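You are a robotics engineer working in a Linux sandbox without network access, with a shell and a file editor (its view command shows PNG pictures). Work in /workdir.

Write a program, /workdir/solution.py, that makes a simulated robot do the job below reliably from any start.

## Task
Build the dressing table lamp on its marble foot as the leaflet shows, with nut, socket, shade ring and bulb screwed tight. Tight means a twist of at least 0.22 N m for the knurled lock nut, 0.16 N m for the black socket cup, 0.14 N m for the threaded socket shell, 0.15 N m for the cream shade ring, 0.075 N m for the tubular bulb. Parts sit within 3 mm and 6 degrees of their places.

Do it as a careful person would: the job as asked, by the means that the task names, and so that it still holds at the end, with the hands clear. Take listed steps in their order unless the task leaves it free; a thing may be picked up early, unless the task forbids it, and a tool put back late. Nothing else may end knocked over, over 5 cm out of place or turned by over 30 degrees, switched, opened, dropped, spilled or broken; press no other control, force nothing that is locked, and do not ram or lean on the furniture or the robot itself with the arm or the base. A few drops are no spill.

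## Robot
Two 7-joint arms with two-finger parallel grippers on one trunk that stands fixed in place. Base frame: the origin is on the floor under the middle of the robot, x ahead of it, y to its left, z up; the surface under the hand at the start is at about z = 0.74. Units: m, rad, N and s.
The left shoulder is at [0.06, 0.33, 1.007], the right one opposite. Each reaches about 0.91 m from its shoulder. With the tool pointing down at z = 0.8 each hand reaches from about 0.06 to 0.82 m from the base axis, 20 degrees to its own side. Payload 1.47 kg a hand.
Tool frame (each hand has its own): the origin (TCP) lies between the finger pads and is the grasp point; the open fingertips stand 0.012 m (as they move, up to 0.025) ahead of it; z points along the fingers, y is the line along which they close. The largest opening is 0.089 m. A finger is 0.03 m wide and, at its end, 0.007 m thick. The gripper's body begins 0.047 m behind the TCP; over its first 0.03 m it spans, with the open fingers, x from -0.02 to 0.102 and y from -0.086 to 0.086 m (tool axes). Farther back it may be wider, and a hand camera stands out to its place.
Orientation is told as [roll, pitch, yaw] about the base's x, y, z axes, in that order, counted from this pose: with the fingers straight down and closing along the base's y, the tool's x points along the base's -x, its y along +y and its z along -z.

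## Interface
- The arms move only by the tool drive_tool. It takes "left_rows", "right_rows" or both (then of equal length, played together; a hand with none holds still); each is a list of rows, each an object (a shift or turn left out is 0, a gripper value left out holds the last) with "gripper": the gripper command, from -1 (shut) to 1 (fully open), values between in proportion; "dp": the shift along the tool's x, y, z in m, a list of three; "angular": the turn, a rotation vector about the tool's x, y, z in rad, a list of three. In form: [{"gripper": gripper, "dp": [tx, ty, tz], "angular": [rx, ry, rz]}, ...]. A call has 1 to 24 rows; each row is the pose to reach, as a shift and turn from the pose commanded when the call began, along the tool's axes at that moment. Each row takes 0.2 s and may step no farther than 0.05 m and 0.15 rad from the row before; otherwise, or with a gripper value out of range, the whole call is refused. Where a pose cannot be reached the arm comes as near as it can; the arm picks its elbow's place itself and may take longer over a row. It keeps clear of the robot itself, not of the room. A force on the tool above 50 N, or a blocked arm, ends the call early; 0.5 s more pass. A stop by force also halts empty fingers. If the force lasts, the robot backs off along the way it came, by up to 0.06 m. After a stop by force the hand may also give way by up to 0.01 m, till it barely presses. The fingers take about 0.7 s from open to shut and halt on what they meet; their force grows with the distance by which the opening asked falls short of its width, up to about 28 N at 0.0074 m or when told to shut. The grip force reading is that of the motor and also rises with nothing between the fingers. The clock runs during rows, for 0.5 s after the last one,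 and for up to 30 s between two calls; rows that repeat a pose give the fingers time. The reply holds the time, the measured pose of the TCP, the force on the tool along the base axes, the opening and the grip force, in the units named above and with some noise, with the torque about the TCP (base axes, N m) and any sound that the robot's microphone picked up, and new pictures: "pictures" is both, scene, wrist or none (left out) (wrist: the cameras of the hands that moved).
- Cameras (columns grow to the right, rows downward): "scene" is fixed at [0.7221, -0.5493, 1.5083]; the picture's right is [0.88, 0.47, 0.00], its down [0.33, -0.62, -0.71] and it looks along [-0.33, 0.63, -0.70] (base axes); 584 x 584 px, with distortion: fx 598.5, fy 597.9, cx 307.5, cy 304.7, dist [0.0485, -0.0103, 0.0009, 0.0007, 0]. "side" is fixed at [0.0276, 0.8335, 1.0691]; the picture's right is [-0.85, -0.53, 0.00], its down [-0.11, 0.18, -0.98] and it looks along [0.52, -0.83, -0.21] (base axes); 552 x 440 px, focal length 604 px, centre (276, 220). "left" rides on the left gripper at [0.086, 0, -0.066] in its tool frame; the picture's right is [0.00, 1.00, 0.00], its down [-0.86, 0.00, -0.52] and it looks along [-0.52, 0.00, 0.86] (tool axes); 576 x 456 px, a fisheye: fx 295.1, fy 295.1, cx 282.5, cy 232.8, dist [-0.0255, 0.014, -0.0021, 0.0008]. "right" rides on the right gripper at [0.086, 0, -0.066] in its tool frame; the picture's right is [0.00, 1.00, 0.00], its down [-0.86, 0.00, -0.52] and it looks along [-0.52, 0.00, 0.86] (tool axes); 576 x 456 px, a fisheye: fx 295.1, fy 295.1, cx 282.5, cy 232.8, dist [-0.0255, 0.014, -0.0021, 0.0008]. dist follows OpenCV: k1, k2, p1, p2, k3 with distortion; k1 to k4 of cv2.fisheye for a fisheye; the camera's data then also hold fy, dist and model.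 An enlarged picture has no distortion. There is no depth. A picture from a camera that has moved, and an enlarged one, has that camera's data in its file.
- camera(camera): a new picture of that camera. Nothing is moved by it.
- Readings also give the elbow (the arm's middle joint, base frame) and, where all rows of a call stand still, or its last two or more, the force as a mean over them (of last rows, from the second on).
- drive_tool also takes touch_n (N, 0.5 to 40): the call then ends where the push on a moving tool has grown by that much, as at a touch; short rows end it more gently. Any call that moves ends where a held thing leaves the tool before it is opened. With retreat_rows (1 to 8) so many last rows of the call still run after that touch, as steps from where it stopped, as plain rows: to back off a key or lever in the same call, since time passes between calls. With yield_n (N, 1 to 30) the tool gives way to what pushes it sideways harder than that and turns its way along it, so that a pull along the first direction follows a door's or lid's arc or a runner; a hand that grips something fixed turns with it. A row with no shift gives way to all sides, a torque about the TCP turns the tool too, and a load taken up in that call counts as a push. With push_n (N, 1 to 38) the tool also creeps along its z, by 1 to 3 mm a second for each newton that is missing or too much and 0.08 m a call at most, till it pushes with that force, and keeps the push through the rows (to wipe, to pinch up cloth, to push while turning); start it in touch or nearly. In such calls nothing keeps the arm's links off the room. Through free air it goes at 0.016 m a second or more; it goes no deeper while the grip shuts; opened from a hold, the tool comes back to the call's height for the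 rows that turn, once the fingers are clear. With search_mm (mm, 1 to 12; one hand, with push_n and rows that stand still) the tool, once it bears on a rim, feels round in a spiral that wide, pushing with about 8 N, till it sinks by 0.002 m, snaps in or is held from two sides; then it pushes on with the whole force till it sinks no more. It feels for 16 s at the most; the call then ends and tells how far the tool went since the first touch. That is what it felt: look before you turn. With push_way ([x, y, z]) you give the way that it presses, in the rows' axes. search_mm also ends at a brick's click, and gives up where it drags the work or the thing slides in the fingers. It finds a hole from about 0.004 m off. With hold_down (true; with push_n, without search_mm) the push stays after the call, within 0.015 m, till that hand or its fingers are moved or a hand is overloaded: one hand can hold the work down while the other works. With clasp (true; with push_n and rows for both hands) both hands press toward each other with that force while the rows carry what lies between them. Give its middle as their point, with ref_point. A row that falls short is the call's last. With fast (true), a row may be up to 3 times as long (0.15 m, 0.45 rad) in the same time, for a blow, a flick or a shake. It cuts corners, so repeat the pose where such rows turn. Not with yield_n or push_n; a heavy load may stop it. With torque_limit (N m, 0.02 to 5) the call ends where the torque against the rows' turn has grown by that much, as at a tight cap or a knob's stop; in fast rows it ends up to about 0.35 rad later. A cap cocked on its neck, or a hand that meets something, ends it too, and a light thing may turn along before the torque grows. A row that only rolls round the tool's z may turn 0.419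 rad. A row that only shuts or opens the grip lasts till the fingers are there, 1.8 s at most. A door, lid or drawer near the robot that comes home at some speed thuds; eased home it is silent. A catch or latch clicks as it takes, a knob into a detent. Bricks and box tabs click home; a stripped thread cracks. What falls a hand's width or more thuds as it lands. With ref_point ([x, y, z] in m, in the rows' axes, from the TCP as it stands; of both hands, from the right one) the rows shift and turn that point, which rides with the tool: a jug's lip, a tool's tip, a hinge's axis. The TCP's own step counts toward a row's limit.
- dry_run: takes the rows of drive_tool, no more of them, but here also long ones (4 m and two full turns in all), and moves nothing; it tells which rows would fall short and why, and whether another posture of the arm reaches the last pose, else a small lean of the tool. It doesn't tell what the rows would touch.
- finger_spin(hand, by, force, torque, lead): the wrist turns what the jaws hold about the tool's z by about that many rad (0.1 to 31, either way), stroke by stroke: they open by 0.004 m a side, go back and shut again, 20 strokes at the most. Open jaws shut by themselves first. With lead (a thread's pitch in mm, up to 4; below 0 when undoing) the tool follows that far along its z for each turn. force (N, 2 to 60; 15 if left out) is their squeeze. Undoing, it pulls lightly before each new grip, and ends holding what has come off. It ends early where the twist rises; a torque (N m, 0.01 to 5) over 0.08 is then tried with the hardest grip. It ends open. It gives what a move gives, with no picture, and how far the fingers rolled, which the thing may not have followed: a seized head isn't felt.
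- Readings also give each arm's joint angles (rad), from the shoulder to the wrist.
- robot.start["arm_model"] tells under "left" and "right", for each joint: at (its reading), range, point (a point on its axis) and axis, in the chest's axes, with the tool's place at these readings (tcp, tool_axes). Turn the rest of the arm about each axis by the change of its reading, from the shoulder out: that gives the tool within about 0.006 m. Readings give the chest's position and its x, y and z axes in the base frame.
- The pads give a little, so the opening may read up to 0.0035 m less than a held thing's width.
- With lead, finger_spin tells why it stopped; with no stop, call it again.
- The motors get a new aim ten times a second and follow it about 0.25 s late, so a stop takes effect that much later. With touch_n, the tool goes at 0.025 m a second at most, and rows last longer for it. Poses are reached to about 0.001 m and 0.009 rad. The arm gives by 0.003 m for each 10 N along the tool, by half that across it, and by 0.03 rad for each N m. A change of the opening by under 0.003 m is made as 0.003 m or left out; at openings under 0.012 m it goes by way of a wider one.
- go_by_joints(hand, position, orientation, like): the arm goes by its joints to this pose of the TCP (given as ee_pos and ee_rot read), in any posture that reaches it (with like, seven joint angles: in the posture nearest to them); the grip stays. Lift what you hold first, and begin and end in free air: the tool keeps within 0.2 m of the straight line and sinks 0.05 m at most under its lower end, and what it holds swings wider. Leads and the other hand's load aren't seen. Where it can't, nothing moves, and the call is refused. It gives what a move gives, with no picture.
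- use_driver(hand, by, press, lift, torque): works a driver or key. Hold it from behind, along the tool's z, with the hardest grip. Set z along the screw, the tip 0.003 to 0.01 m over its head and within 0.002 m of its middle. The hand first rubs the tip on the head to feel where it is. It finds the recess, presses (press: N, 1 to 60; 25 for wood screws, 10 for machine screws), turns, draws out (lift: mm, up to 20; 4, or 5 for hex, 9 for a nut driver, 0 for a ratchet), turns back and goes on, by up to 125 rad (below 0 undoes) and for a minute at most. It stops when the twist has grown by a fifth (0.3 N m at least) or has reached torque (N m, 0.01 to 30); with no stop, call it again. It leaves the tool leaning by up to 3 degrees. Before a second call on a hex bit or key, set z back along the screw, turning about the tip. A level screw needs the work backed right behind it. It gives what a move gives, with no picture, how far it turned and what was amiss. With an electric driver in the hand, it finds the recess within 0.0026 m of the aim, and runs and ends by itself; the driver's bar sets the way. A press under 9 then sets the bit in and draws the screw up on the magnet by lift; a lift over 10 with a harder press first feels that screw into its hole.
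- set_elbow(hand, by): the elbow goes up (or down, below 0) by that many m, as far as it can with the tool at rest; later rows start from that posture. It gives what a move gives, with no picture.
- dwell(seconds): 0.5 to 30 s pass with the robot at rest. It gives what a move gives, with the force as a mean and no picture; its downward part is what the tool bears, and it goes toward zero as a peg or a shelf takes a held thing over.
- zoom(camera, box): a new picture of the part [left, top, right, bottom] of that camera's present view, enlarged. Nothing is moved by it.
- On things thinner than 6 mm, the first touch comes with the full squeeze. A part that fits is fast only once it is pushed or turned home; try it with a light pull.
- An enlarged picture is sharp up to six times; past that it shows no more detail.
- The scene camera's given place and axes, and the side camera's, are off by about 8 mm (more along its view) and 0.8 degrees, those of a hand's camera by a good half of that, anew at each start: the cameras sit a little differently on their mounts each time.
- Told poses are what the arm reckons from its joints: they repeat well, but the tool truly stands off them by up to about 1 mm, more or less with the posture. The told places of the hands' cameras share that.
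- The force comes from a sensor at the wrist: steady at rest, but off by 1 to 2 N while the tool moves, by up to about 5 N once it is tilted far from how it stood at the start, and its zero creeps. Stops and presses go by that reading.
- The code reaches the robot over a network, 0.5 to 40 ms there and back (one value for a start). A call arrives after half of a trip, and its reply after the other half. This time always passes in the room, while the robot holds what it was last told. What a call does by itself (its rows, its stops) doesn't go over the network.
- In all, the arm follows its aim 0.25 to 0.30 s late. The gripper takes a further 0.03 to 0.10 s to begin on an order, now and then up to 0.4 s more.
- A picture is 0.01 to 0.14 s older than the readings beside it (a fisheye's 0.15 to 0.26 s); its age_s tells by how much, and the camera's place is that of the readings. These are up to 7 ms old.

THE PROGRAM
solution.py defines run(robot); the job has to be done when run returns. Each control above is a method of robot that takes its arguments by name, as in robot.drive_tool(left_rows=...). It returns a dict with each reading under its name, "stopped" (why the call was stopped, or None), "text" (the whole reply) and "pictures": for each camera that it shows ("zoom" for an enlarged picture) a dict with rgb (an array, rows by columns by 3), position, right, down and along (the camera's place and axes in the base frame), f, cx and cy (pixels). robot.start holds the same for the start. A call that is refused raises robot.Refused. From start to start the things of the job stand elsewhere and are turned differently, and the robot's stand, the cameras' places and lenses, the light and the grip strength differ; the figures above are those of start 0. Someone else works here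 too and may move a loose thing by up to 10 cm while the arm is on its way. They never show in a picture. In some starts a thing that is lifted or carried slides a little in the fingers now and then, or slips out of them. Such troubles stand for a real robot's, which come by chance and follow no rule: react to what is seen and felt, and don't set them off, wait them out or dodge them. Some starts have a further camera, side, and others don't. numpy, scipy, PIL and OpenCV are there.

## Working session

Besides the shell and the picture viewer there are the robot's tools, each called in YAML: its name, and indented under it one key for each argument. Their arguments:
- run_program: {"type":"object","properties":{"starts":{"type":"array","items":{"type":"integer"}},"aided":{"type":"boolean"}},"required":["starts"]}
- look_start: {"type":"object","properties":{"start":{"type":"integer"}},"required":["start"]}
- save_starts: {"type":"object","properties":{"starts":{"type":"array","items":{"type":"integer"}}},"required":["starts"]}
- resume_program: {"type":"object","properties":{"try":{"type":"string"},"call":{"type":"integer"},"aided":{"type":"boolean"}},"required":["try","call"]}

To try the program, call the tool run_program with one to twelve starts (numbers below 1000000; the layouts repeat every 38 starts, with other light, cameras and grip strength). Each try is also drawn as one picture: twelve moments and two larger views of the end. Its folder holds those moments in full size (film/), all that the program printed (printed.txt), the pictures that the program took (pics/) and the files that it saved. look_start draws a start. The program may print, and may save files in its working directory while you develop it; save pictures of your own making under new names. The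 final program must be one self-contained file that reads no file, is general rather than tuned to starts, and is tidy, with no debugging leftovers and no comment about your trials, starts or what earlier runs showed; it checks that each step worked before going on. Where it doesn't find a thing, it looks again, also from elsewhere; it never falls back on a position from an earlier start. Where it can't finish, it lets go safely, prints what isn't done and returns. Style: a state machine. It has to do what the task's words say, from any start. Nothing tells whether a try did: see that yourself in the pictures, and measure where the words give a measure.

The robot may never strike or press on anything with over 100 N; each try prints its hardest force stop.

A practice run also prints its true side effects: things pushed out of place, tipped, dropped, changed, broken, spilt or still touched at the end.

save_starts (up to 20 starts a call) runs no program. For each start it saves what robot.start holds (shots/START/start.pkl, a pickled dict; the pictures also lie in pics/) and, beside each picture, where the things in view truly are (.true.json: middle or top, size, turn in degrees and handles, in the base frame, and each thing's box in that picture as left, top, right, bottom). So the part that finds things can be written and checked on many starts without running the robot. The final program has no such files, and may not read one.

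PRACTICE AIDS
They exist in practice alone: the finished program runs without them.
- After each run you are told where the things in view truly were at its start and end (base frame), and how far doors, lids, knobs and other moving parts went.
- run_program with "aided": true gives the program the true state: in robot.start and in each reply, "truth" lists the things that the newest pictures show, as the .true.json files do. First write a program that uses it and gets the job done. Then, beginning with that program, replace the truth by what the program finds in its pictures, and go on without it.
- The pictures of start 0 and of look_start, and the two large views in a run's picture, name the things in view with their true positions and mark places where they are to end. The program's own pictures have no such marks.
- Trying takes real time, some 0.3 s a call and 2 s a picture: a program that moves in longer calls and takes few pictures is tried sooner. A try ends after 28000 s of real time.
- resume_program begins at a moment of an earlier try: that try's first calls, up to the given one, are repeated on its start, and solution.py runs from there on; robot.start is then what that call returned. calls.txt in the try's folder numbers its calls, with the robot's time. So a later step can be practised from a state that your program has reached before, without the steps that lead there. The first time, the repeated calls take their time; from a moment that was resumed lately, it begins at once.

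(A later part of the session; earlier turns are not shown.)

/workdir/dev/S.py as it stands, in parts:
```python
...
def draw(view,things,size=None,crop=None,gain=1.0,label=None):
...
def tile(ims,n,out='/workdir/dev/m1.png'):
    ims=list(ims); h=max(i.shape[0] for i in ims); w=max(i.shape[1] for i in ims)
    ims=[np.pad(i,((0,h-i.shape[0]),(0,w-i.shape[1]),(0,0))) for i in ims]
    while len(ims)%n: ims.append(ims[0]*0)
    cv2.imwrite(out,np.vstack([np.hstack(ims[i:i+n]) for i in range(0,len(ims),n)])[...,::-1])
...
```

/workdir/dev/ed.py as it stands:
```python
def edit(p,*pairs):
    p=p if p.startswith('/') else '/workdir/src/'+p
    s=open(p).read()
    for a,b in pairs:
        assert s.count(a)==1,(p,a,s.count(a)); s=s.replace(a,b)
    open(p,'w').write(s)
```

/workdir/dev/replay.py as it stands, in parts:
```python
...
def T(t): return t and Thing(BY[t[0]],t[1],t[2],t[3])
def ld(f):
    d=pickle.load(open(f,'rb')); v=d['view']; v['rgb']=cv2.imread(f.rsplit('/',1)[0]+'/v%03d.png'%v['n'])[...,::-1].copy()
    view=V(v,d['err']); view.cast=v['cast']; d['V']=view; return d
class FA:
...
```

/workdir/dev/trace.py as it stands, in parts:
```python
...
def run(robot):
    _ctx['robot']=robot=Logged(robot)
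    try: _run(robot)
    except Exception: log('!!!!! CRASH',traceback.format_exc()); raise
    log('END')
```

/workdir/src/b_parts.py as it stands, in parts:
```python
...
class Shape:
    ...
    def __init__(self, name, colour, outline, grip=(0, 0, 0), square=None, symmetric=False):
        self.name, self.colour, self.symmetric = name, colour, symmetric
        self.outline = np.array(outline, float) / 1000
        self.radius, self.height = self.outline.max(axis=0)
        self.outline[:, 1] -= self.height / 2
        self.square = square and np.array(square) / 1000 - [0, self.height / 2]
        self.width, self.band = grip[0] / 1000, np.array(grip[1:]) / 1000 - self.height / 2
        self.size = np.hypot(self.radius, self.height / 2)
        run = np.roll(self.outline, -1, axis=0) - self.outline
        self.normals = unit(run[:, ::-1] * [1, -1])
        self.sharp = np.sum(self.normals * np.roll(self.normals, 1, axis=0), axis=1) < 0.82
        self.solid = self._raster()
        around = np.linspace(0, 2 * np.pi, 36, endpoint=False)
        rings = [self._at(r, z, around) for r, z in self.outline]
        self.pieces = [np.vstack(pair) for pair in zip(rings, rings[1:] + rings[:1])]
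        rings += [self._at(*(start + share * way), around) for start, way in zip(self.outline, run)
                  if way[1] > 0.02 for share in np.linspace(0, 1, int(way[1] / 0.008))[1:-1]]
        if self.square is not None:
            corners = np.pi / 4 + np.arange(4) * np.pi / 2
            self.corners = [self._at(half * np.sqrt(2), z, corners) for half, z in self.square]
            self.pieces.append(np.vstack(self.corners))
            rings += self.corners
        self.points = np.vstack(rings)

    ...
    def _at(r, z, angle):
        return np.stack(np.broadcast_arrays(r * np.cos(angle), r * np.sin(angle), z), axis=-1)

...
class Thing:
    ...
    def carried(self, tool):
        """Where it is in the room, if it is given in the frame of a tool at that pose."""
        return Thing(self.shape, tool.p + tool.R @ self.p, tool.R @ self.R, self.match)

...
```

```bash
cd /workdir; cat dev/trace.py dev/twist.py dev/tr.sh dev/replay.py dev/S.py dev/ed.py; grep -h "TWIST" runs/020_start*/log.txt | cut -c1-260 | head -50
```

```text
# ---- dev only
import sys,os,pickle,time,traceback
sys.path.insert(0,'/workdir/dev')
from devlog import Logged,log,conv
_ctx={'n':0}
def _d(t): return 'None' if t is None else '%s p=%s ax=%s m=%.2f'%(t.shape.name.split()[-1],np.round(t.p*1000,1).tolist(),np.round(t.R[:,2],3).tolist(),t.match)+(' spin=%.1f'%np.degrees(np.arctan2(t.R[1,0],t.R[0,0])) if t.shape.square is not None else '')
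def _tr(t):
    T=[x for x in (_ctx['robot'].truth or []) if t is not None and x['name'].split()[-1]==t.shape.name.split()[-1]]
    if not T: return ''
    x=min(T,key=lambda x:np.linalg.norm(t.p-x['centre'])); return 'ERR %s tilt %.0f/%s yaw %s'%(np.round((t.p-x['centre'])*1000,1).tolist(),np.degrees(t.tilt),x['tilt'],x['yaw'])
def _pk(t): return t and (t.shape.name,t.p,t.R,t.match)
def _cv(v): return dict(conv(v),hand=(v.blockers[0].p,v.blockers[0].R,v.blockers[0].gap),cast=v.cast,n=_ctx['robot'].n)
def _save(kind,**k):
    pickle.dump(dict(k,kind=kind,view=_ctx['last'],err=_ctx['arm'].mount_error.copy(),truth=_ctx['robot'].truth),open('v%03d_%s.pkl'%(_ctx['robot'].n,kind),'wb'))
_view=Arm.view
def _view2(self,pic):
    v=_view(self,pic); c=_cv(v); c['rgb']=None; _ctx['last']=c; _ctx['arm']=self
    cv2.imwrite('v%03d.png'%_ctx['robot'].n,v.rgb[...,::-1]); return v
Arm.view=_view2
_examine,_measure_load,_measure_lamp,_plan_grasp,_calibrate,_identify=examine,measure_load,measure_lamp,plan_grasp,fit_mount,Bench.identify
def examine(arm,thing,bench):
    r=_examine(arm,thing,bench); log('examine',_d(thing),'->',_d(r),_tr(r or thing)); _save('examine',thing=_pk(thing),got=_pk(r),others=[_pk(t) for t in bench.things+bench.lamp if t is not thing],mat=cv2.minAreaRect(cv2.findNonZero(bench.mat.astype(np.uint8)))); return r
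def measure_load(arm,*a):
    was=arm.load
    try: r=_measure_load(arm,*a)
    except Trouble: _save('load',thing=_pk(was),got=None); raise
    log('load',_d(was),'->',_d(r),_tr(r.carried(arm.pose))); _save('load',thing=_pk(was),got=_pk(r)); return r
def measure_lamp(arm,thing,lamp,*a,**k):
    r=_measure_lamp(arm,thing,lamp,*a,**k); log('lamp',_d(thing),'->',_d(r),_tr(r)); _save('lamp',thing=_pk(thing),got=_pk(r),others=[_pk(t) for t in lamp],load=_pk(arm.load)); return r
def plan_grasp(*a):
    g=_plan_grasp(*a); g and log('grasp',g.arm.side,g.pose.p,g.pose.attitude,'firm %.1f open %.0f'%(1000*firmness(g.load),1000*g.opening),*(['down',g.set_down.p,g.set_down.attitude] if g.set_down else [])); return g
def fit_mount(arm,foot,views):
    r=_calibrate(arm,foot,views); log('cal',len(views),_d(r),arm.mount_error,_tr(r)); return r
def _identify2(self,plan,zoom,expected,*a):
    _save('plan',things=[_pk(t) for t in self.things],lamp=[_pk(t) for t in self.lamp]); T0=_ctx['robot'].truth; old=list(self.things); _identify(self,plan,zoom,expected,*a); _ctx['robot'].truth=T0
    for t in self.things:
        if t not in old: log('found',_d(t),_tr(t))
    log('missing',[m.name for m in self.missing(expected)])
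Bench.identify=_identify2
def _wrap(name):
    f=getattr(Job,name)
    def g(self):
        log('=====',name.upper(),self.to_do[0].shape.name if self.to_do else '','troubles',self.troubles)
        try: return f(self)
        except Trouble as e: raise
    setattr(Job,name,g)
for _s in State:
    if _s is not State.END: _wrap(_s.name.lower())
_note=Job.note
def _note2(self,t): log('!!!!! TROUBLE',t,*([traceback.format_exc()] if not isinstance(t,(str,Trouble)) else [])); _note(self,t)
Job.note=_note2
_run=run
def run(robot):
    _ctx['robot']=robot=Logged(robot)
    try: _run(robot)
    except Exception: log('!!!!! CRASH',traceback.format_exc()); raise
    log('END')


# ---- dev only: probe the twist after screwing
_screw=Job.screw
def _screw2(self):
    st=_screw(self)
    if st is not State.CHECK: return st
    arm=self.arm; nm=self.name.split()[-1]; R=_ctx['robot']
    def yaws():
        r=R._r.zoom(camera=arm.side,box=[200,200,360,400]); return {x['name'].split()[-1]:x['yaw'] for x in r['truth'] if x['name'].split()[-1] in('nut','cup','shell','ring','bulb','foot') and np.linalg.norm((np.array(x['centre'])-arm.p)[:2])<0.02}
    def tq(): return float(arm.read('ft_torque')[2])
    arm.drive([{}]*3); t0=tq(); y0=yaws(); arm.set_gap(0); out=[]
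    for i in range(14):
        r=arm.drive([{'angular':[0,0,0.02]}]*3); y=yaws(); out.append('%.2f:%s'%(tq()-t0,','.join('%s%d'%(k[:2],-wrap(y[k]-y0[k],360)) for k in y if k in y0 and y[k]!=y0[k])))
        if abs(tq()-t0)>1.45*self.step.thread.torque: break
    log('TWIST',nm,self.step.thread.torque,*out); arm.set_gap(self.grasp.opening); arm.commanded=None
    return st
Job.screw=_screw2
#!/bin/bash
# tr.sh glob pattern before after
for d in runs/$1; do sed 's/ p=/ /g; s/ax=\[-\?0.0, -\?0.0, -\?1.0\]//g; s/drive_tool/dt/; s/go_by_joints/gj/; s/ t[0-9.]* [0-9.]*+[0-9.]* / /; s/ \[\(-\?[0-9.]*,\)\{6\}-\?[0-9.]*\]//; s/{.touch_n.: \([0-9]*\)}/T\1/' $d/log.txt | grep -v ' zoom ' | grep -B$3 -A$4 -- "$2" | cut -c1-${5:-190} | sed "s/^/${d##*start}: /"; done
from S import *
BY={s.name:s for s in list(SH.values())+STANDS+[ROD_END]}
def T(t): return t and Thing(BY[t[0]],t[1],t[2],t[3])
def ld(f):
    d=pickle.load(open(f,'rb')); v=d['view']; v['rgb']=cv2.imread(f.rsplit('/',1)[0]+'/v%03d.png'%v['n'])[...,::-1].copy()
    view=V(v,d['err']); view.cast=v['cast']; d['V']=view; return d
class FA:
    def __init__(s,d):
        s.d=d; p,R,g=d['view']['hand']; s.pose=Pose(p,*attitude_of(R)); s.load=T(d.get('load')) if d['kind']!='load' else T(d['thing']); s.p,s.R,s.gap=p,R,g
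    def zoom(s,*a): return s.d['V']
def bench_of(d):
    B=Bench([]); m=np.zeros(CELLS.shape[:2],np.uint8); cv2.fillConvexPoly(m,np.round(cv2.boxPoints(d['mat'])*8).astype(np.int32),1,shift=3); B.mat=m>0
    o=[T(t) for t in d['others']]; i=[k for k,t in enumerate(o) if t.shape is FOOT][0]; B.things,B.lamp=o[:i],o[i:]; return B
def err(t,truth):
    X=[x for x in (truth or []) if t is not None and x['name'].split()[-1]==t.shape.name.split()[-1]]
    if not X: return None,''
    x=min(X,key=lambda x:np.linalg.norm(t.p-x['centre'])); e=(t.p-x['centre'])*1000
    return e,'%s m=%.2f err %s tilt %.0f/%s'%(t.shape.name.split()[-1],t.match,np.round(e,1).tolist(),np.degrees(t.tilt),x['tilt'])
"""loads src pieces into one namespace for offline tests"""
import glob,pickle,time,sys
for _f in sorted(glob.glob('/workdir/src/*.py')): exec(compile(open(_f).read(),_f,'exec'))
np.set_printoptions(precision=4,suppress=True,linewidth=160)
from cam import load
from stats import truth
SH={'plinth':PLINTH,'ball':BALL,'spacer':SPACER,'drum':DRUM,'bead':BEAD,'nut':NUT,'cup':CUP,'core':CORE,'shell':SHELL,'dish':DISH,'ring':RING,'bulb':BULB,'chimney':CHIMNEY,'crown':CROWN,'foot':FOOT}
def from_truth(t,az=0):
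    R=turn(UP*np.radians(t['yaw']))
    if t['tilt']: R=turn(heading(az)*np.radians(t['tilt']))@R
    return Thing(SH[t['name'].split()[-1]],np.array(t['centre'],float),R)
def draw(view,things,size=None,crop=None,gain=1.0,label=None):
    im=np.clip(255*(view.rgb/255.)**(1/gain),0,255).astype(np.uint8); o=np.zeros(2); k=1.0
    if crop is not None:
        c=view.project(things[0].p if not isinstance(crop,tuple) else crop[0]); r=crop if not isinstance(crop,tuple) else crop[1]
        h=r*view.f[0]/np.linalg.norm((things[0].p if not isinstance(crop,tuple) else crop[0])-view.p)*1.1; k=size/(2*h); o=c-h
        im=cv2.warpAffine(im,np.array([[k,0,-o[0]*k],[0,k,-o[1]*k]]),(size,size))
    elif size: k=size/im.shape[1]; im=cv2.resize(im,None,fx=k,fy=k,interpolation=cv2.INTER_AREA)
    for t in things:
        X,_,out=t.edges(view,0.002)
        for u,b in zip((view.project(X)-o)*k,out):
            if np.abs(u).max()<5000: cv2.circle(im,tuple(np.round(u*16).astype(int).tolist()),12,(255,0,0) if b else (0,255,0),-1,cv2.LINE_AA,4)
    if label: cv2.putText(im,label,(2,13),cv2.FONT_HERSHEY_SIMPLEX,0.45,(255,0,255),1,cv2.LINE_AA)
    return im
def tile(ims,n,out='/workdir/dev/m1.png'):
    ims=list(ims); h=max(i.shape[0] for i in ims); w=max(i.shape[1] for i in ims)
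    ims=[np.pad(i,((0,h-i.shape[0]),(0,w-i.shape[1]),(0,0))) for i in ims]
    while len(ims)%n: ims.append(ims[0]*0)
    cv2.imwrite(out,np.vstack([np.hstack(ims[i:i+n]) for i in range(0,len(ims),n)])[...,::-1])
def V(p,e=np.zeros(6)):
    if 'hand' in p: return View(p,e,Hand(*p['hand']))
    v=View(p,e); mR=np.array([[0,1,0],[-0.8545,0,-0.5195],[-0.5195,0,0.8545]]).T; R=v.told_R@mR.T
    v.blockers=[Hand(v.told_p-R@[0.086,0,-0.066],R,0.089)]; return v
def show_plan(P):
    o=cv2.remap(P.view.rgb,P.pixels,None,cv2.INTER_LINEAR); o[P.odd]=o[P.odd]//2+np.uint8((127,0,0)); o[~P.table]//=3; o[~P.seen,1]=90
    o[P.mat&~grown(P.mat,-0.002)]=(255,255,0); return o[30:420,40:680]
def edit(p,*pairs):
    p=p if p.startswith('/') else '/workdir/src/'+p
    s=open(p).read()
    for a,b in pairs:
        assert s.count(a)==1,(p,a,s.count(a)); s=s.replace(a,b)
    open(p,'w').write(s)
# TWIST nut 0.27 0.18: 0.22: 0.23: 0.23:nu1 0.17:nu1,fo1 0.24:nu1,fo1 0.22:nu1,fo1 0.09:nu1,fo1 0.18:nu1,fo1 0.17:nu1,fo1 0.16:nu1,fo1 0.18:nu2,fo1 0.14:nu2,fo1 0.11:nu2,fo1
# TWIST cup 0.2 0.22:cu1 0.23:cu2 0.28:cu3 0.28:cu4 0.25:cu5 0.29:cu6 0.28:cu7 0.25:cu9 0.34:cu9
# TWIST shell 0.175 0.20: 0.18:sh1 0.23:sh2 0.21:sh3 0.20:sh4 0.20:sh4 0.20:sh5 0.22:sh7 0.20:sh8 0.21:sh9 0.23:sh9 0.22:sh9 0.37:sh10
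# TWIST ring 0.185 0.20:ri1 0.21:sh1,ri2 0.20:sh2,ri3 0.20:sh3,ri4 0.21:sh4,ri5 0.25:sh5,ri6 0.34:sh5,ri6
# TWIST bulb 0.095 0.03:bu1 0.07:bu2 0.10:bu3 0.16:bu5
# TWIST nut 0.27 0.22:nu1 0.23:nu1 0.21:nu1 0.17:nu1 0.17:nu2 0.14:nu2 0.13:nu2 0.18:nu2 0.11:nu2 0.17:nu2 0.12:nu2 0.13:nu3 0.09:nu3 0.10:nu3
# TWIST cup 0.2 0.23:cu1 0.24:cu2 0.26:cu3 0.24:cu4 0.24:cu5 0.22:cu6 0.25:cu6 0.25:cu7 0.24:cu8 0.25:cu10 0.35:cu10
# TWIST shell 0.175 0.40:
# TWIST ring 0.185 0.18:sh1,ri1 0.18:sh2,ri2 0.20:sh2,ri3 0.17:sh3,ri4 0.19:sh4,ri5 0.20:sh5,ri6 0.18:sh6,ri7 0.20:sh7,ri9 0.19:sh8,ri10 0.21:sh9,ri10 0.21:sh9,ri11 0.17:sh9,ri11 0.18:sh9,ri11 0.15:cu1,sh9,ri11
# TWIST bulb 0.095 0.02:cu1,bu1 0.05:cu1,bu2 0.10:nu1,cu1,bu3 0.15:nu1,cu1,sh1,bu4
# TWIST nut 0.27 0.25: 0.26: 0.25: 0.23:nu1 0.26:nu1 0.21:nu1 0.21:nu1 0.23:nu1 0.19:nu1 0.17:nu2 0.21:nu2 0.19:nu2 0.22:nu2 0.20:nu2
# TWIST cup 0.2 0.20:cu1 0.24:cu2 0.24:cu3 0.21:cu4 0.26:cu5,fo1 0.19:cu6,fo1 0.26:cu8,fo1 0.22:cu9,fo1 0.41:cu10,fo1
# TWIST shell 0.175 0.23:cu1,sh1 0.22:cu1,sh2 0.24:cu1,sh3 0.22:cu1,sh4 0.25:cu1,sh5 0.35:cu1,sh5
# TWIST ring 0.185 0.21:ri1 0.19:sh1,ri2 0.21:sh2,ri3 0.28:sh2,ri4
# TWIST bulb 0.095 0.04:bu1 0.09:bu2 0.12:bu3 0.17:nu1,bu4
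# TWIST nut 0.27 0.26: 0.36: 0.28:nu1 0.30:nu1 0.25:nu1 0.24:nu1 0.21:nu1 0.25:nu2 0.23:nu2 0.20:nu2 0.19:nu2 0.14:nu2 0.22:nu2 0.18:nu2
# TWIST cup 0.2 0.20:fo1 0.23:cu1,fo1 0.22:cu3,fo1 0.28:nu1,cu4,fo1 0.26:nu1,cu5,fo1 0.20:nu1,cu6,fo1 0.30:nu1,cu7,fo1
# TWIST shell 0.175 0.16:sh1 0.17:sh2 0.24:sh3 0.21:sh4 0.23:sh5 0.24:sh6 0.24:sh7 0.24:sh8 0.23:sh9 0.25:sh10 0.30:cu1,sh11
# TWIST ring 0.185 0.18:ri1 0.19:cu1,sh1,ri2 0.22:cu1,sh1,ri3 0.17:cu1,sh1,ri3 0.18:cu1,sh1,ri3 0.12:cu1,sh1,ri3 0.10:cu1,sh1,ri3 0.10:cu1,sh1,ri3 0.14:cu1,sh2,ri3 0.23:cu1,sh2,ri4 0.26:cu1,sh2,ri5 0.26:cu1,sh2,ri5 0.30:cu1,sh2,ri6
# TWIST bulb 0.095 0.03:sh1,bu1 0.06:sh1,bu2 0.10:sh1,bu3 0.14:sh1,bu4
# TWIST nut 0.27 0.28: 0.22: 0.25: 0.22: 0.24:nu1 0.22:nu1 0.18:nu1 0.14:nu1 0.17:nu1 0.17:nu1 0.19:nu1 0.12:nu2 0.10:nu2 0.11:nu2
# TWIST cup 0.2 0.26:cu1 0.28:cu2 0.27:cu3 0.25:cu4 0.36:cu5
# TWIST shell 0.175 0.22:cu1,sh1 0.21:cu1,sh2,fo1 0.24:cu1,sh3,fo1 0.22:cu1,sh4,fo1 0.23:cu1,sh5,fo1 0.23:cu1,sh6,fo1 0.21:cu1,sh8,fo1 0.24:cu1,sh9,fo1 0.27:cu1,sh10,fo1
# TWIST ring 0.185 0.23:sh1,ri1 0.20:sh2,ri2 0.23:sh3,ri3 0.21:sh4,ri4 0.21:sh5,ri6 0.22:sh6,ri7 0.28:sh7,ri7
# TWIST bulb 0.095 0.04:bu1 0.06:bu2 0.11:bu3 0.16:bu4
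# TWIST nut 0.27 0.34: 0.28:nu1 0.29:nu1 0.27:nu1 0.27:nu1 0.23:nu1 0.22:nu2 0.25:nu2 0.25:nu2 0.23:nu2 0.20:nu2 0.18:nu2 0.14:nu2 0.19:nu2
# TWIST cup 0.2 0.20:cu1 0.23:cu2 0.26:cu3 0.24:cu4 0.30:cu5
# TWIST shell 0.175 0.19:cu1 0.22:cu1,sh2 0.23:cu1,sh3 0.25:cu1,sh4 0.24:cu1,sh5 0.23:cu1,sh6 0.29:cu1,sh7
# TWIST ring 0.185 0.18:sh1,ri1,fo1 0.18:sh2,ri2,fo1 0.19:sh3,ri4,fo1 0.17:sh4,ri5,fo1 0.22:sh4,ri6,fo1 0.22:nu1,cu1,sh5,ri7,fo1 0.25:nu1,cu1,sh6,ri8,fo1 0.30:nu1,cu1,sh6,ri9,fo1
# TWIST bulb 0.095 0.03:bu1 0.06:sh1,bu2 0.12:sh1,bu3 0.15:sh1,bu4
# TWIST nut 0.27 0.26: 0.31:nu1 0.33:nu1 0.38:nu1,fo1 0.37:nu1,fo1 0.33:nu1,fo1 0.28:nu2,fo1 0.30:nu2,fo1 0.21:nu2,fo1 0.12:nu2,fo1 0.10:nu4,fo1 0.15:nu5,fo1 0.11:nu6,fo1 0.13:nu7,fo1
# TWIST cup 0.2 0.26:cu1 0.23:cu2 0.25:cu2 0.26:cu4 0.26:cu5 0.27:cu6 0.30:cu7
# TWIST shell 0.175 0.21: 0.20:sh2 0.22:sh3 0.24:sh3 0.18:sh4 0.24:sh5 0.22:sh5 0.20:sh5 0.19:sh5 0.16:nu1,sh5 0.12:nu1,sh5 0.11:nu1,sh5 0.21:nu1,sh6 0.21:nu1,sh7
# TWIST ring 0.185 0.21:sh1,ri1 0.19:sh2,ri2 0.20:sh3,ri3 0.31:sh3,ri4
# TWIST bulb 0.095 0.05:bu1 0.08:bu2 0.12:cu1,bu3 0.18:cu1,bu4
# TWIST nut 0.27 0.19: 0.21: 0.26: 0.25:nu1 0.29:nu2 0.29:nu3 0.28:nu4 0.31:nu4 0.38:nu5 0.31:nu6 0.38:nu7 0.39:nu8 0.32:nu8 0.34:nu8
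# TWIST cup 0.2 0.26: 0.23:cu2 0.26:cu3 0.20:cu4 0.27:cu5 0.23:cu6 0.17:cu7 0.25:cu8 0.36:cu9
# TWIST shell 0.175 0.22:sh1 0.22:sh2 0.23:sh3 0.22:sh4 0.26:sh5
# TWIST ring 0.185 0.19: 0.21:sh2,ri2 0.23:sh3,ri3 0.21:sh4,ri4 0.24:sh5,ri5 0.23:sh6,ri6 0.22:sh7,ri7 0.23:sh8,ri9 0.46:sh8,ri9
# TWIST bulb 0.095 0.02:bu1 0.06:bu2 0.11:bu3 0.16:bu5
```

```bash
cd /workdir; dev/tr.sh '020_start2' 'APPROACH brass crown troubles [01]$' 0 14 230 | head -50; grep -h "examine crown" runs/020_start{7,20,33}/log.txt | cut -c1-220 | awk 'NR%4==1'
```

```text
2: # ===== APPROACH brass crown troubles 0
2: # grasp right [ 0.658  -0.0303  0.7763] [ 3.6433  0.0451 -0.1669] firm 8.8 open 30 down [0.3805 0.2294 0.7799] [ 4.1922 -0.25    0.    ]
2: 525 dt r  [0.4913,-0.0343,1.1014] [-0.002,-0.002,2.121] [0.8,-1.0,0.0] 0.064  
2: 526 gj r  [0.6577,-0.0306,0.9701] [-0.169,-0.046,-2.637] [0.9,-0.5,0.1] 0.064  
2: 527 dt r  [0.6577,-0.0305,0.9701] [-0.169,-0.046,-2.637] [0.9,-0.5,0.2] 0.03  
2: 528 dt r  [0.6579,-0.0304,0.8203] [-0.171,-0.045,-2.638] [0.6,-0.5,0.1] 0.03  
2: # examine crown [654.8, -28.8, 759.5] ax=[0.332, -0.002, 0.943] m=0.83 -> crown [656.7, -29.8, 759.0] ax=[0.294, -0.003, 0.956] m=0.90 ERR [-1.3, 0.2, 0.0] tilt 17/17 yaw -145.0
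2: # ===== PICK brass crown troubles 0
2: 530 dt r  [0.6591,-0.0309,0.8189] [-0.145,-0.011,-2.637] [0.7,-0.9,0.2] 0.03  
2: 531 dt r T6 [0.6599,-0.0311,0.7832] [-0.145,-0.011,-2.637] [1.1,-0.6,0.7] 0.03 stopped in row 11 (right hand): TOUCH 
2: # !!!!! TROUBLE the hand met something on its way down to the brass crown
2: # ===== RECOVER brass crown troubles 1
2: 532 dt r  [0.6596,-0.0309,0.8218] [-0.145,-0.011,-2.637] [0.6,-0.7,-0.3] 0.03  
2: # ===== CHOOSE brass crown troubles 1
2: # ===== APPROACH brass crown troubles 1
2: # grasp right [ 0.6602 -0.0324  0.7756] [ 4.134  -0.0944 -0.2583] firm 8.8 open 30 down [0.3805 0.2294 0.7799] [ 4.1922 -0.25    0.    ]
2: 533 dt r  [0.6596,-0.031,0.8968] [-0.145,-0.011,-2.637] [0.5,-0.4,0.1] 0.03  
2: 534 gj r  [0.6602,-0.0321,0.8965] [-0.257,0.096,-2.151] [0.6,-0.3,0.1] 0.03  
2: 535 dt r  [0.6599,-0.0323,0.8211] [-0.257,0.094,-2.149] [0.6,-0.3,-0.1] 0.03  
2: # examine crown [656.7, -29.8, 759.0] ax=[0.294, -0.003, 0.956] m=0.90 -> crown [658.1, -29.9, 758.8] ax=[0.283, -0.003, 0.959] m=0.87 ERR [-0.9, 0.1, -0.2] tilt 16/17 yaw -145.0
2: # ===== PICK brass crown troubles 1
2: 537 dt r  [0.6614,-0.0324,0.8212] [-0.25,0.098,-2.148] [0.9,-0.1,-0.1] 0.03  
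2: 538 dt r T6 [0.6621,-0.0324,0.7828] [-0.25,0.098,-2.148] [0.6,-0.5,0.7] 0.03 stopped in row 12 (right hand): TOUCH 
2: # !!!!! TROUBLE the hand met something on its way down to the brass crown
2: # ===== RECOVER brass crown troubles 2
2: 539 dt r  [0.6623,-0.0322,0.8249] [-0.248,0.099,-2.148] [0.6,-0.4,-0.2] 0.03  
2: # ===== CHOOSE brass crown troubles 2
2: # ===== APPROACH brass crown troubles 2
2: # grasp left [ 0.6601 -0.0291  0.7758] [2.8768 0.0277 0.0734] firm 8.8 open 30 down [0.3811 0.2292 0.7799] [ 4.4169 -0.25    0.    ]
# examine crown p=[611.0, 77.5, 758.7] ax=[0.276, 0.001, 0.961] m=0.79 -> crown p=[612.8, 77.1, 758.3] ax=[0.251, 0.0, 0.968] m=0.87 ERR [-0.2, 1.1, 0.3] tilt 15/15 yaw -44.0
# examine crown p=[613.9, 76.9, 758.3] ax=[0.254, -0.006, 0.967] m=0.85 -> crown p=[613.5, 77.2, 758.3] ax=[0.251, -0.004, 0.968] m=0.85 ERR [0.5, 1.2, 0.3] tilt 15/15 yaw -44.0
# examine crown p=[614.5, 77.4, 758.2] ax=[0.247, 0.004, 0.969] m=0.80 -> crown p=[614.5, 77.8, 758.3] ax=[0.249, 0.005, 0.968] m=0.82 ERR [0.5, 0.8, 0.3] tilt 14/14 yaw -44.0
# examine crown p=[604.1, 276.4, 760.3] ax=[0.385, -0.002, 0.923] m=0.79 -> crown p=[604.3, 276.4, 760.3] ax=[0.379, -0.002, 0.926] m=0.79 ERR [1.3, 0.4, 0.3] tilt 22/22 yaw 72.0
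# examine crown p=[604.7, 276.6, 760.0] ax=[0.364, -0.0, 0.932] m=0.84 -> crown p=[605.1, 276.5, 760.1] ax=[0.367, -0.001, 0.93] m=0.85 ERR [1.1, 0.5, 0.1] tilt 22/22 yaw 71.0
# examine crown p=[605.5, 276.2, 759.9] ax=[0.359, -0.001, 0.934] m=0.84 -> crown p=[605.4, 276.5, 759.9] ax=[0.351, -0.001, 0.937] m=0.86 ERR [1.4, 0.5, -0.1] tilt 21/21 yaw 72.0
# examine crown p=[709.2, 251.3, 759.2] ax=[0.3, -0.005, 0.954] m=0.82 -> crown p=[709.6, 251.0, 759.0] ax=[0.287, -0.007, 0.958] m=0.86 ERR [1.6, 0.0, -0.0] tilt 17/17 yaw 147.0
# examine crown p=[711.3, 251.1, 758.7] ax=[0.278, -0.002, 0.961] m=0.83 -> crown p=[712.3, 250.2, 758.5] ax=[0.263, 0.0, 0.965] m=0.84 ERR [2.3, -0.8, -0.5] tilt 15/16 yaw 147.0
# examine crown p=[712.5, 251.4, 758.8] ax=[0.274, -0.007, 0.962] m=0.91 -> crown p=[711.8, 254.1, 758.7] ax=[0.274, -0.005, 0.962] m=0.84 ERR [1.8, 2.1, -0.3] tilt 16/16 yaw 149.0
```

```bash
cd /workdir; python3 - <<'E'
import sys; sys.path.insert(0,'dev')
from ed import edit
edit('b_parts.py',("""        rings += [self._at(*(start + share * way), around) for start, way in zip(self.outline, run)
                  if way[1] > 0.02 for share in np.linspace(0, 1, int(way[1] / 0.008))[1:-1]]
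""","""        counts = np.maximum(np.abs(run[:, 0]) / 0.0035, run[:, 1] / 0.008).astype(int)
        rings += [self._at(*(start + share * way), around)
                  for start, way, count in zip(self.outline, run, counts)
                  for share in np.linspace(0, 1, count)[1:-1]]
"""))
E
for s in 20 14 33 10 7; do echo "--- $s"; grep -B0 "TROUBLE" runs/020_start$s/log.txt | cut -c1-120 | uniq -c | head -30; done
```

```text
--- 20
      1 # !!!!! TROUBLE the glass chimney is not to be made out in the hand
      1 --
      1 # !!!!! TROUBLE the glass chimney is not to be made out in the hand
      1 --
      1 # !!!!! TROUBLE the glass chimney is not to be made out in the hand
      1 --
      1 # !!!!! TROUBLE the glass chimney is not to be made out in the hand
      1 --
      1 # !!!!! TROUBLE the glass chimney is not to be made out in the hand
      1 --
      1 # !!!!! TROUBLE the glass chimney is not to be made out in the hand
      1 --
      1 # !!!!! TROUBLE the glass chimney is not to be made out in the hand
      1 --
      1 # !!!!! TROUBLE the glass chimney is not to be made out in the hand
      1 --
      1 # !!!!! TROUBLE the glass chimney is not to be made out in the hand
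      1 --
      1 # !!!!! TROUBLE the glass chimney is not to be made out in the hand
      1 --
      1 # !!!!! TROUBLE the glass chimney is not to be made out in the hand
      1 --
      1 # !!!!! TROUBLE the hand met something on its way down to the brass crown
      1 --
      1 # !!!!! TROUBLE the hand met something on its way down to the brass crown
      1 --
      1 # !!!!! TROUBLE the hand met something on its way down to the brass crown
      1 --
      1 # !!!!! TROUBLE the hand met something on its way down to the brass crown
      1 --
--- 14
      1 # !!!!! TROUBLE the brass plinth has slipped out of the fingers
      1 --
      1 # !!!!! TROUBLE the brass plinth is not where it was
      1 --
      1 # !!!!! TROUBLE there is no way to take the lock nut
      1 --
      1 # !!!!! TROUBLE there is no way to take the lock nut
      1 --
      1 # !!!!! TROUBLE the mat and the table are not in view
      1 --
      1 # !!!!! TROUBLE the lock nut is not where it was
      1 --
      1 # !!!!! TROUBLE the lock nut is hard to come by
      1 --
      1 # !!!!! TROUBLE there is no way to take the lock nut
      1 --
      1 # !!!!! TROUBLE there is no way to take the lock nut
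      1 --
      1 # !!!!! TROUBLE the brass crown has slipped out of the fingers
--- 33
      1 # !!!!! TROUBLE there is no way to take the lock nut
      1 --
      1 # !!!!! TROUBLE there is no way to take the lock nut
      1 --
      1 # !!!!! TROUBLE the lock nut is not where it was
      1 --
      1 # !!!!! TROUBLE there is no way to take the lock nut
      1 --
      1 # !!!!! TROUBLE the lock nut is hard to come by
      1 --
      1 # !!!!! TROUBLE there is no way to take the lock nut
      1 --
      1 # !!!!! TROUBLE the socket shell is not where it was
      1 --
      1 # !!!!! TROUBLE the hand met something on its way down to the brass crown
      1 --
      1 # !!!!! TROUBLE the hand met something on its way down to the brass crown
      1 --
      1 # !!!!! TROUBLE the hand met something on its way down to the brass crown
      1 --
      1 # !!!!! TROUBLE the hand met something on its way down to the brass crown
      1 --
      1 # !!!!! TROUBLE the hand met something on its way down to the brass crown
      1 --
      1 # !!!!! TROUBLE the brass crown is hard to come by
      1 --
      1 # !!!!! TROUBLE the hand met something on its way down to the brass crown
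      1 --
      1 # !!!!! TROUBLE the hand met something on its way down to the brass crown
      1 --
--- 10
      1 # !!!!! TROUBLE the brass spacer is not where it was
      1 --
      1 # !!!!! TROUBLE the socket shell is not where it was
      1 --
      1 # !!!!! TROUBLE the socket shell is not where it was
--- 7
      1 # !!!!! TROUBLE the teal ball did not go down
      1 --
      1 # !!!!! TROUBLE the teal ball has slid in the fingers
      1 --
      1 # !!!!! TROUBLE the hand met something on its way down to the brass crown
      1 --
      1 # !!!!! TROUBLE the hand met something on its way down to the brass crown
      1 --
      1 # !!!!! TROUBLE the hand met something on its way down to the brass crown
      1 --
      1 # !!!!! TROUBLE the hand met something on its way down to the brass crown
      1 --
      1 # !!!!! TROUBLE the hand met something on its way down to the brass crown
      1 --
      1 # !!!!! TROUBLE the brass crown is hard to come by
      1 --
      1 # !!!!! TROUBLE the hand met something on its way down to the brass crown
      1 --
      1 # !!!!! TROUBLE the hand met something on its way down to the brass crown
      1 --
      1 # !!!!! TROUBLE the hand met something on its way down to the brass crown
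      1 --
      1 # !!!!! TROUBLE the hand met something on its way down to the brass crown
      1 --
      1 # !!!!! TROUBLE the hand met something on its way down to the brass crown
      1 --
      1 # !!!!! TROUBLE the brass crown is hard to come by
      1 --
      1 # !!!!! TROUBLE the hand met something on its way down to the brass crown
```

```bash
cd /workdir; dev/tr.sh '020_start20' 'APPROACH glass chimney troubles 0' 0 32 230 | head -90
```

```text
20: # ===== APPROACH glass chimney troubles 0
20: # grasp right [ 0.623  -0.0727  0.7729] [ 5.9524  0.4776 -0.    ] firm 8.7 open 64 down [0.3483 0.304  0.8155] [ 4.2856 -1.1     0.    ]
20: 483 dt r  [0.4436,0.0636,1.0679] [0.0,0.004,-2.472] [0.1,-1.4,1.1] 0.0381  
20: 484 gj r  [0.6226,-0.0729,1.0592] [0.0,-0.48,-0.328] [0.1,-1.3,1.1] 0.0381  
20: 485 dt r  [0.623,-0.0729,1.0596] [0.0,-0.48,-0.33] [0.3,-1.2,1.1] 0.0639  
20: 486 dt r  [0.6228,-0.0729,0.8341] [0.0,-0.48,-0.33] [0.3,-1.3,1.4] 0.0639  
20: # examine chimney [645.8, -80.5, 764.2] ax=[0.946, -0.325, 0.007] m=0.79 -> chimney [643.6, -80.2, 763.8] ax=[-0.947, 0.322, 0.002] m=0.51 ERR [-1.4, -0.2, 0.8] tilt 90/90 yaw 71.0
20: # ===== PICK glass chimney troubles 0
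20: 488 dt r  [0.6207,-0.0725,0.8335] [-0.001,-0.471,-0.328] [0.2,-1.2,1.2] 0.0639  
20: 489 dt r T6 [0.621,-0.0729,0.7729] [-0.003,-0.471,-0.328] [0.5,-1.4,1.2] 0.0639  
20: 490 dt r  [0.621,-0.0723,0.7728] [-0.001,-0.471,-0.328] [0.3,-1.3,1.2] 0.0465  
20: 491 dt r  [0.621,-0.0725,0.8331] [-0.003,-0.466,-0.326] [0.2,-1.3,0.2] 0.0465  
20: # ===== SET_DOWN glass chimney troubles 0
20: 492 dt r  [0.621,-0.0726,1.0586] [-0.003,-0.468,-0.326] [0.1,-1.2,0.4] 0.0465  
20: # 493 gj REFUSED it found no way there; nothing moved
20: 493 gj r  [0.5144,0.1763,1.0338] [0.68,0.155,-1.021] [0.4,-1.5,0.5] 0.0465  
20: 494 gj r  [0.3486,0.3036,1.0507] [0.0,1.1,-1.997] [0.2,-1.0,-0.1] 0.0465  
20: 495 dt r  [0.3488,0.3041,0.8757] [0.002,1.1,-1.993] [0.3,-1.1,0.4] 0.0465  
20: # !!!!! TROUBLE the glass chimney is not to be made out in the hand
20: # ===== RECOVER glass chimney troubles 1
20: 497 dt r  [0.3488,0.304,0.8759] [0.002,1.1,-1.993] [0.3,-1.2,0.5] 0.0465  
20: # ===== PUT_BACK glass chimney troubles 1
20: # ===== SET_DOWN glass chimney troubles 1
20: 498 dt r  [0.3487,0.3039,0.9267] [0.002,1.1,-1.993] [0.3,-1.1,0.2] 0.0465  
20: 499 gj r  [0.3486,0.3039,0.9264] [0.002,1.1,-1.993] [0.4,-1.0,0.2] 0.0465  
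20: 500 dt r  [0.348,0.3036,0.8755] [0.002,1.1,-1.993] [0.3,-1.1,0.3] 0.0465  
20: # !!!!! TROUBLE the glass chimney is not to be made out in the hand
20: # ===== RECOVER glass chimney troubles 2
20: 502 dt r  [0.3481,0.3036,0.8756] [0.002,1.1,-1.993] [0.3,-1.1,0.2] 0.0465  
20: # ===== PUT_BACK glass chimney troubles 2
20: # ===== SET_DOWN glass chimney troubles 2
20: 503 dt r  [0.3479,0.3035,0.9256] [0.002,1.1,-1.993] [0.6,-1.2,0.3] 0.0465  
20: 504 gj r  [0.3479,0.3036,0.9263] [0.002,1.1,-1.993] [0.5,-1.4,0.2] 0.0465  
```

```bash
cd /workdir/dev; export OMP_NUM_THREADS=1; cat > t30.py <<'E'
from replay import *
ims=[]
for f in ['../runs/020_start20/v487_examine.pkl']+sorted(glob.glob('../runs/020_start20/v[45]*_load.pkl')):
    d=ld(f)
    if d['thing'][0]!='glass chimney': continue
    a=FA(d); t=T(d['thing'])
    if d['kind']=='load': t=t.carried(a.pose)
    else: t=T(d['got'])
    print(f,d['got'] and d['got'][3],[ (x['centre'],x['tilt']) for x in d['truth'] if 'chim' in x['name']],t.p)
    if len(ims)<4 or d['got']: ims+= [draw(d['V'],[t],size=420,gain=1.5)]
tile(ims,3)
E
python3 t30.py
```

```text
../runs/020_start20/v487_examine.pkl 0.5127788291233707 [([0.645, -0.08, 0.763], 90)] [ 0.6436 -0.0802  0.7638]
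../runs/020_start20/v496_load.pkl None [([0.368, 0.345, 0.858], 136)] [0.3525 0.3123 0.8517]
../runs/020_start20/v501_load.pkl None [([0.367, 0.344, 0.857], 136)] [0.3517 0.3118 0.8515]
../runs/020_start20/v506_load.pkl None [([0.367, 0.344, 0.857], 136)] [0.3516 0.312  0.8516]
../runs/020_start20/v511_load.pkl None [([0.367, 0.344, 0.858], 136)] [0.3519 0.3118 0.8518]
../runs/020_start20/v516_load.pkl None [([0.368, 0.344, 0.858], 136)] [0.3519 0.3117 0.852 ]
../runs/020_start20/v521_load.pkl None [([0.368, 0.344, 0.858], 136)] [0.3521 0.312  0.8517]
../runs/020_start20/v526_load.pkl None [([0.368, 0.344, 0.858], 136)] [0.3518 0.3117 0.8522]
../runs/020_start20/v531_load.pkl None [([0.367, 0.344, 0.858], 136)] [0.3516 0.3114 0.8519]
../runs/020_start20/v536_load.pkl None [([0.367, 0.345, 0.857], 136)] [0.3519 0.312  0.8516]
../runs/020_start20/v541_load.pkl None [([0.368, 0.344, 0.858], 136)] [0.3521 0.3118 0.8518]
../runs/020_start20/v546_load.pkl None [([0.368, 0.345, 0.858], 136)] [0.3521 0.3125 0.8519]
../runs/020_start20/v551_load.pkl 0.31843180604194976 [([0.367, 0.344, 0.857], 136)] [0.3519 0.3121 0.8516]
../runs/020_start20/v573_load.pkl 0.852224956305921 [([0.351, 0.311, 0.852], 0)] [0.3514 0.3113 0.8526]
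../runs/020_start20/v589_load.pkl 0.8200448083958475 [([0.445, 0.064, 1.081], 1)] [0.4446 0.0648 1.0805]
```

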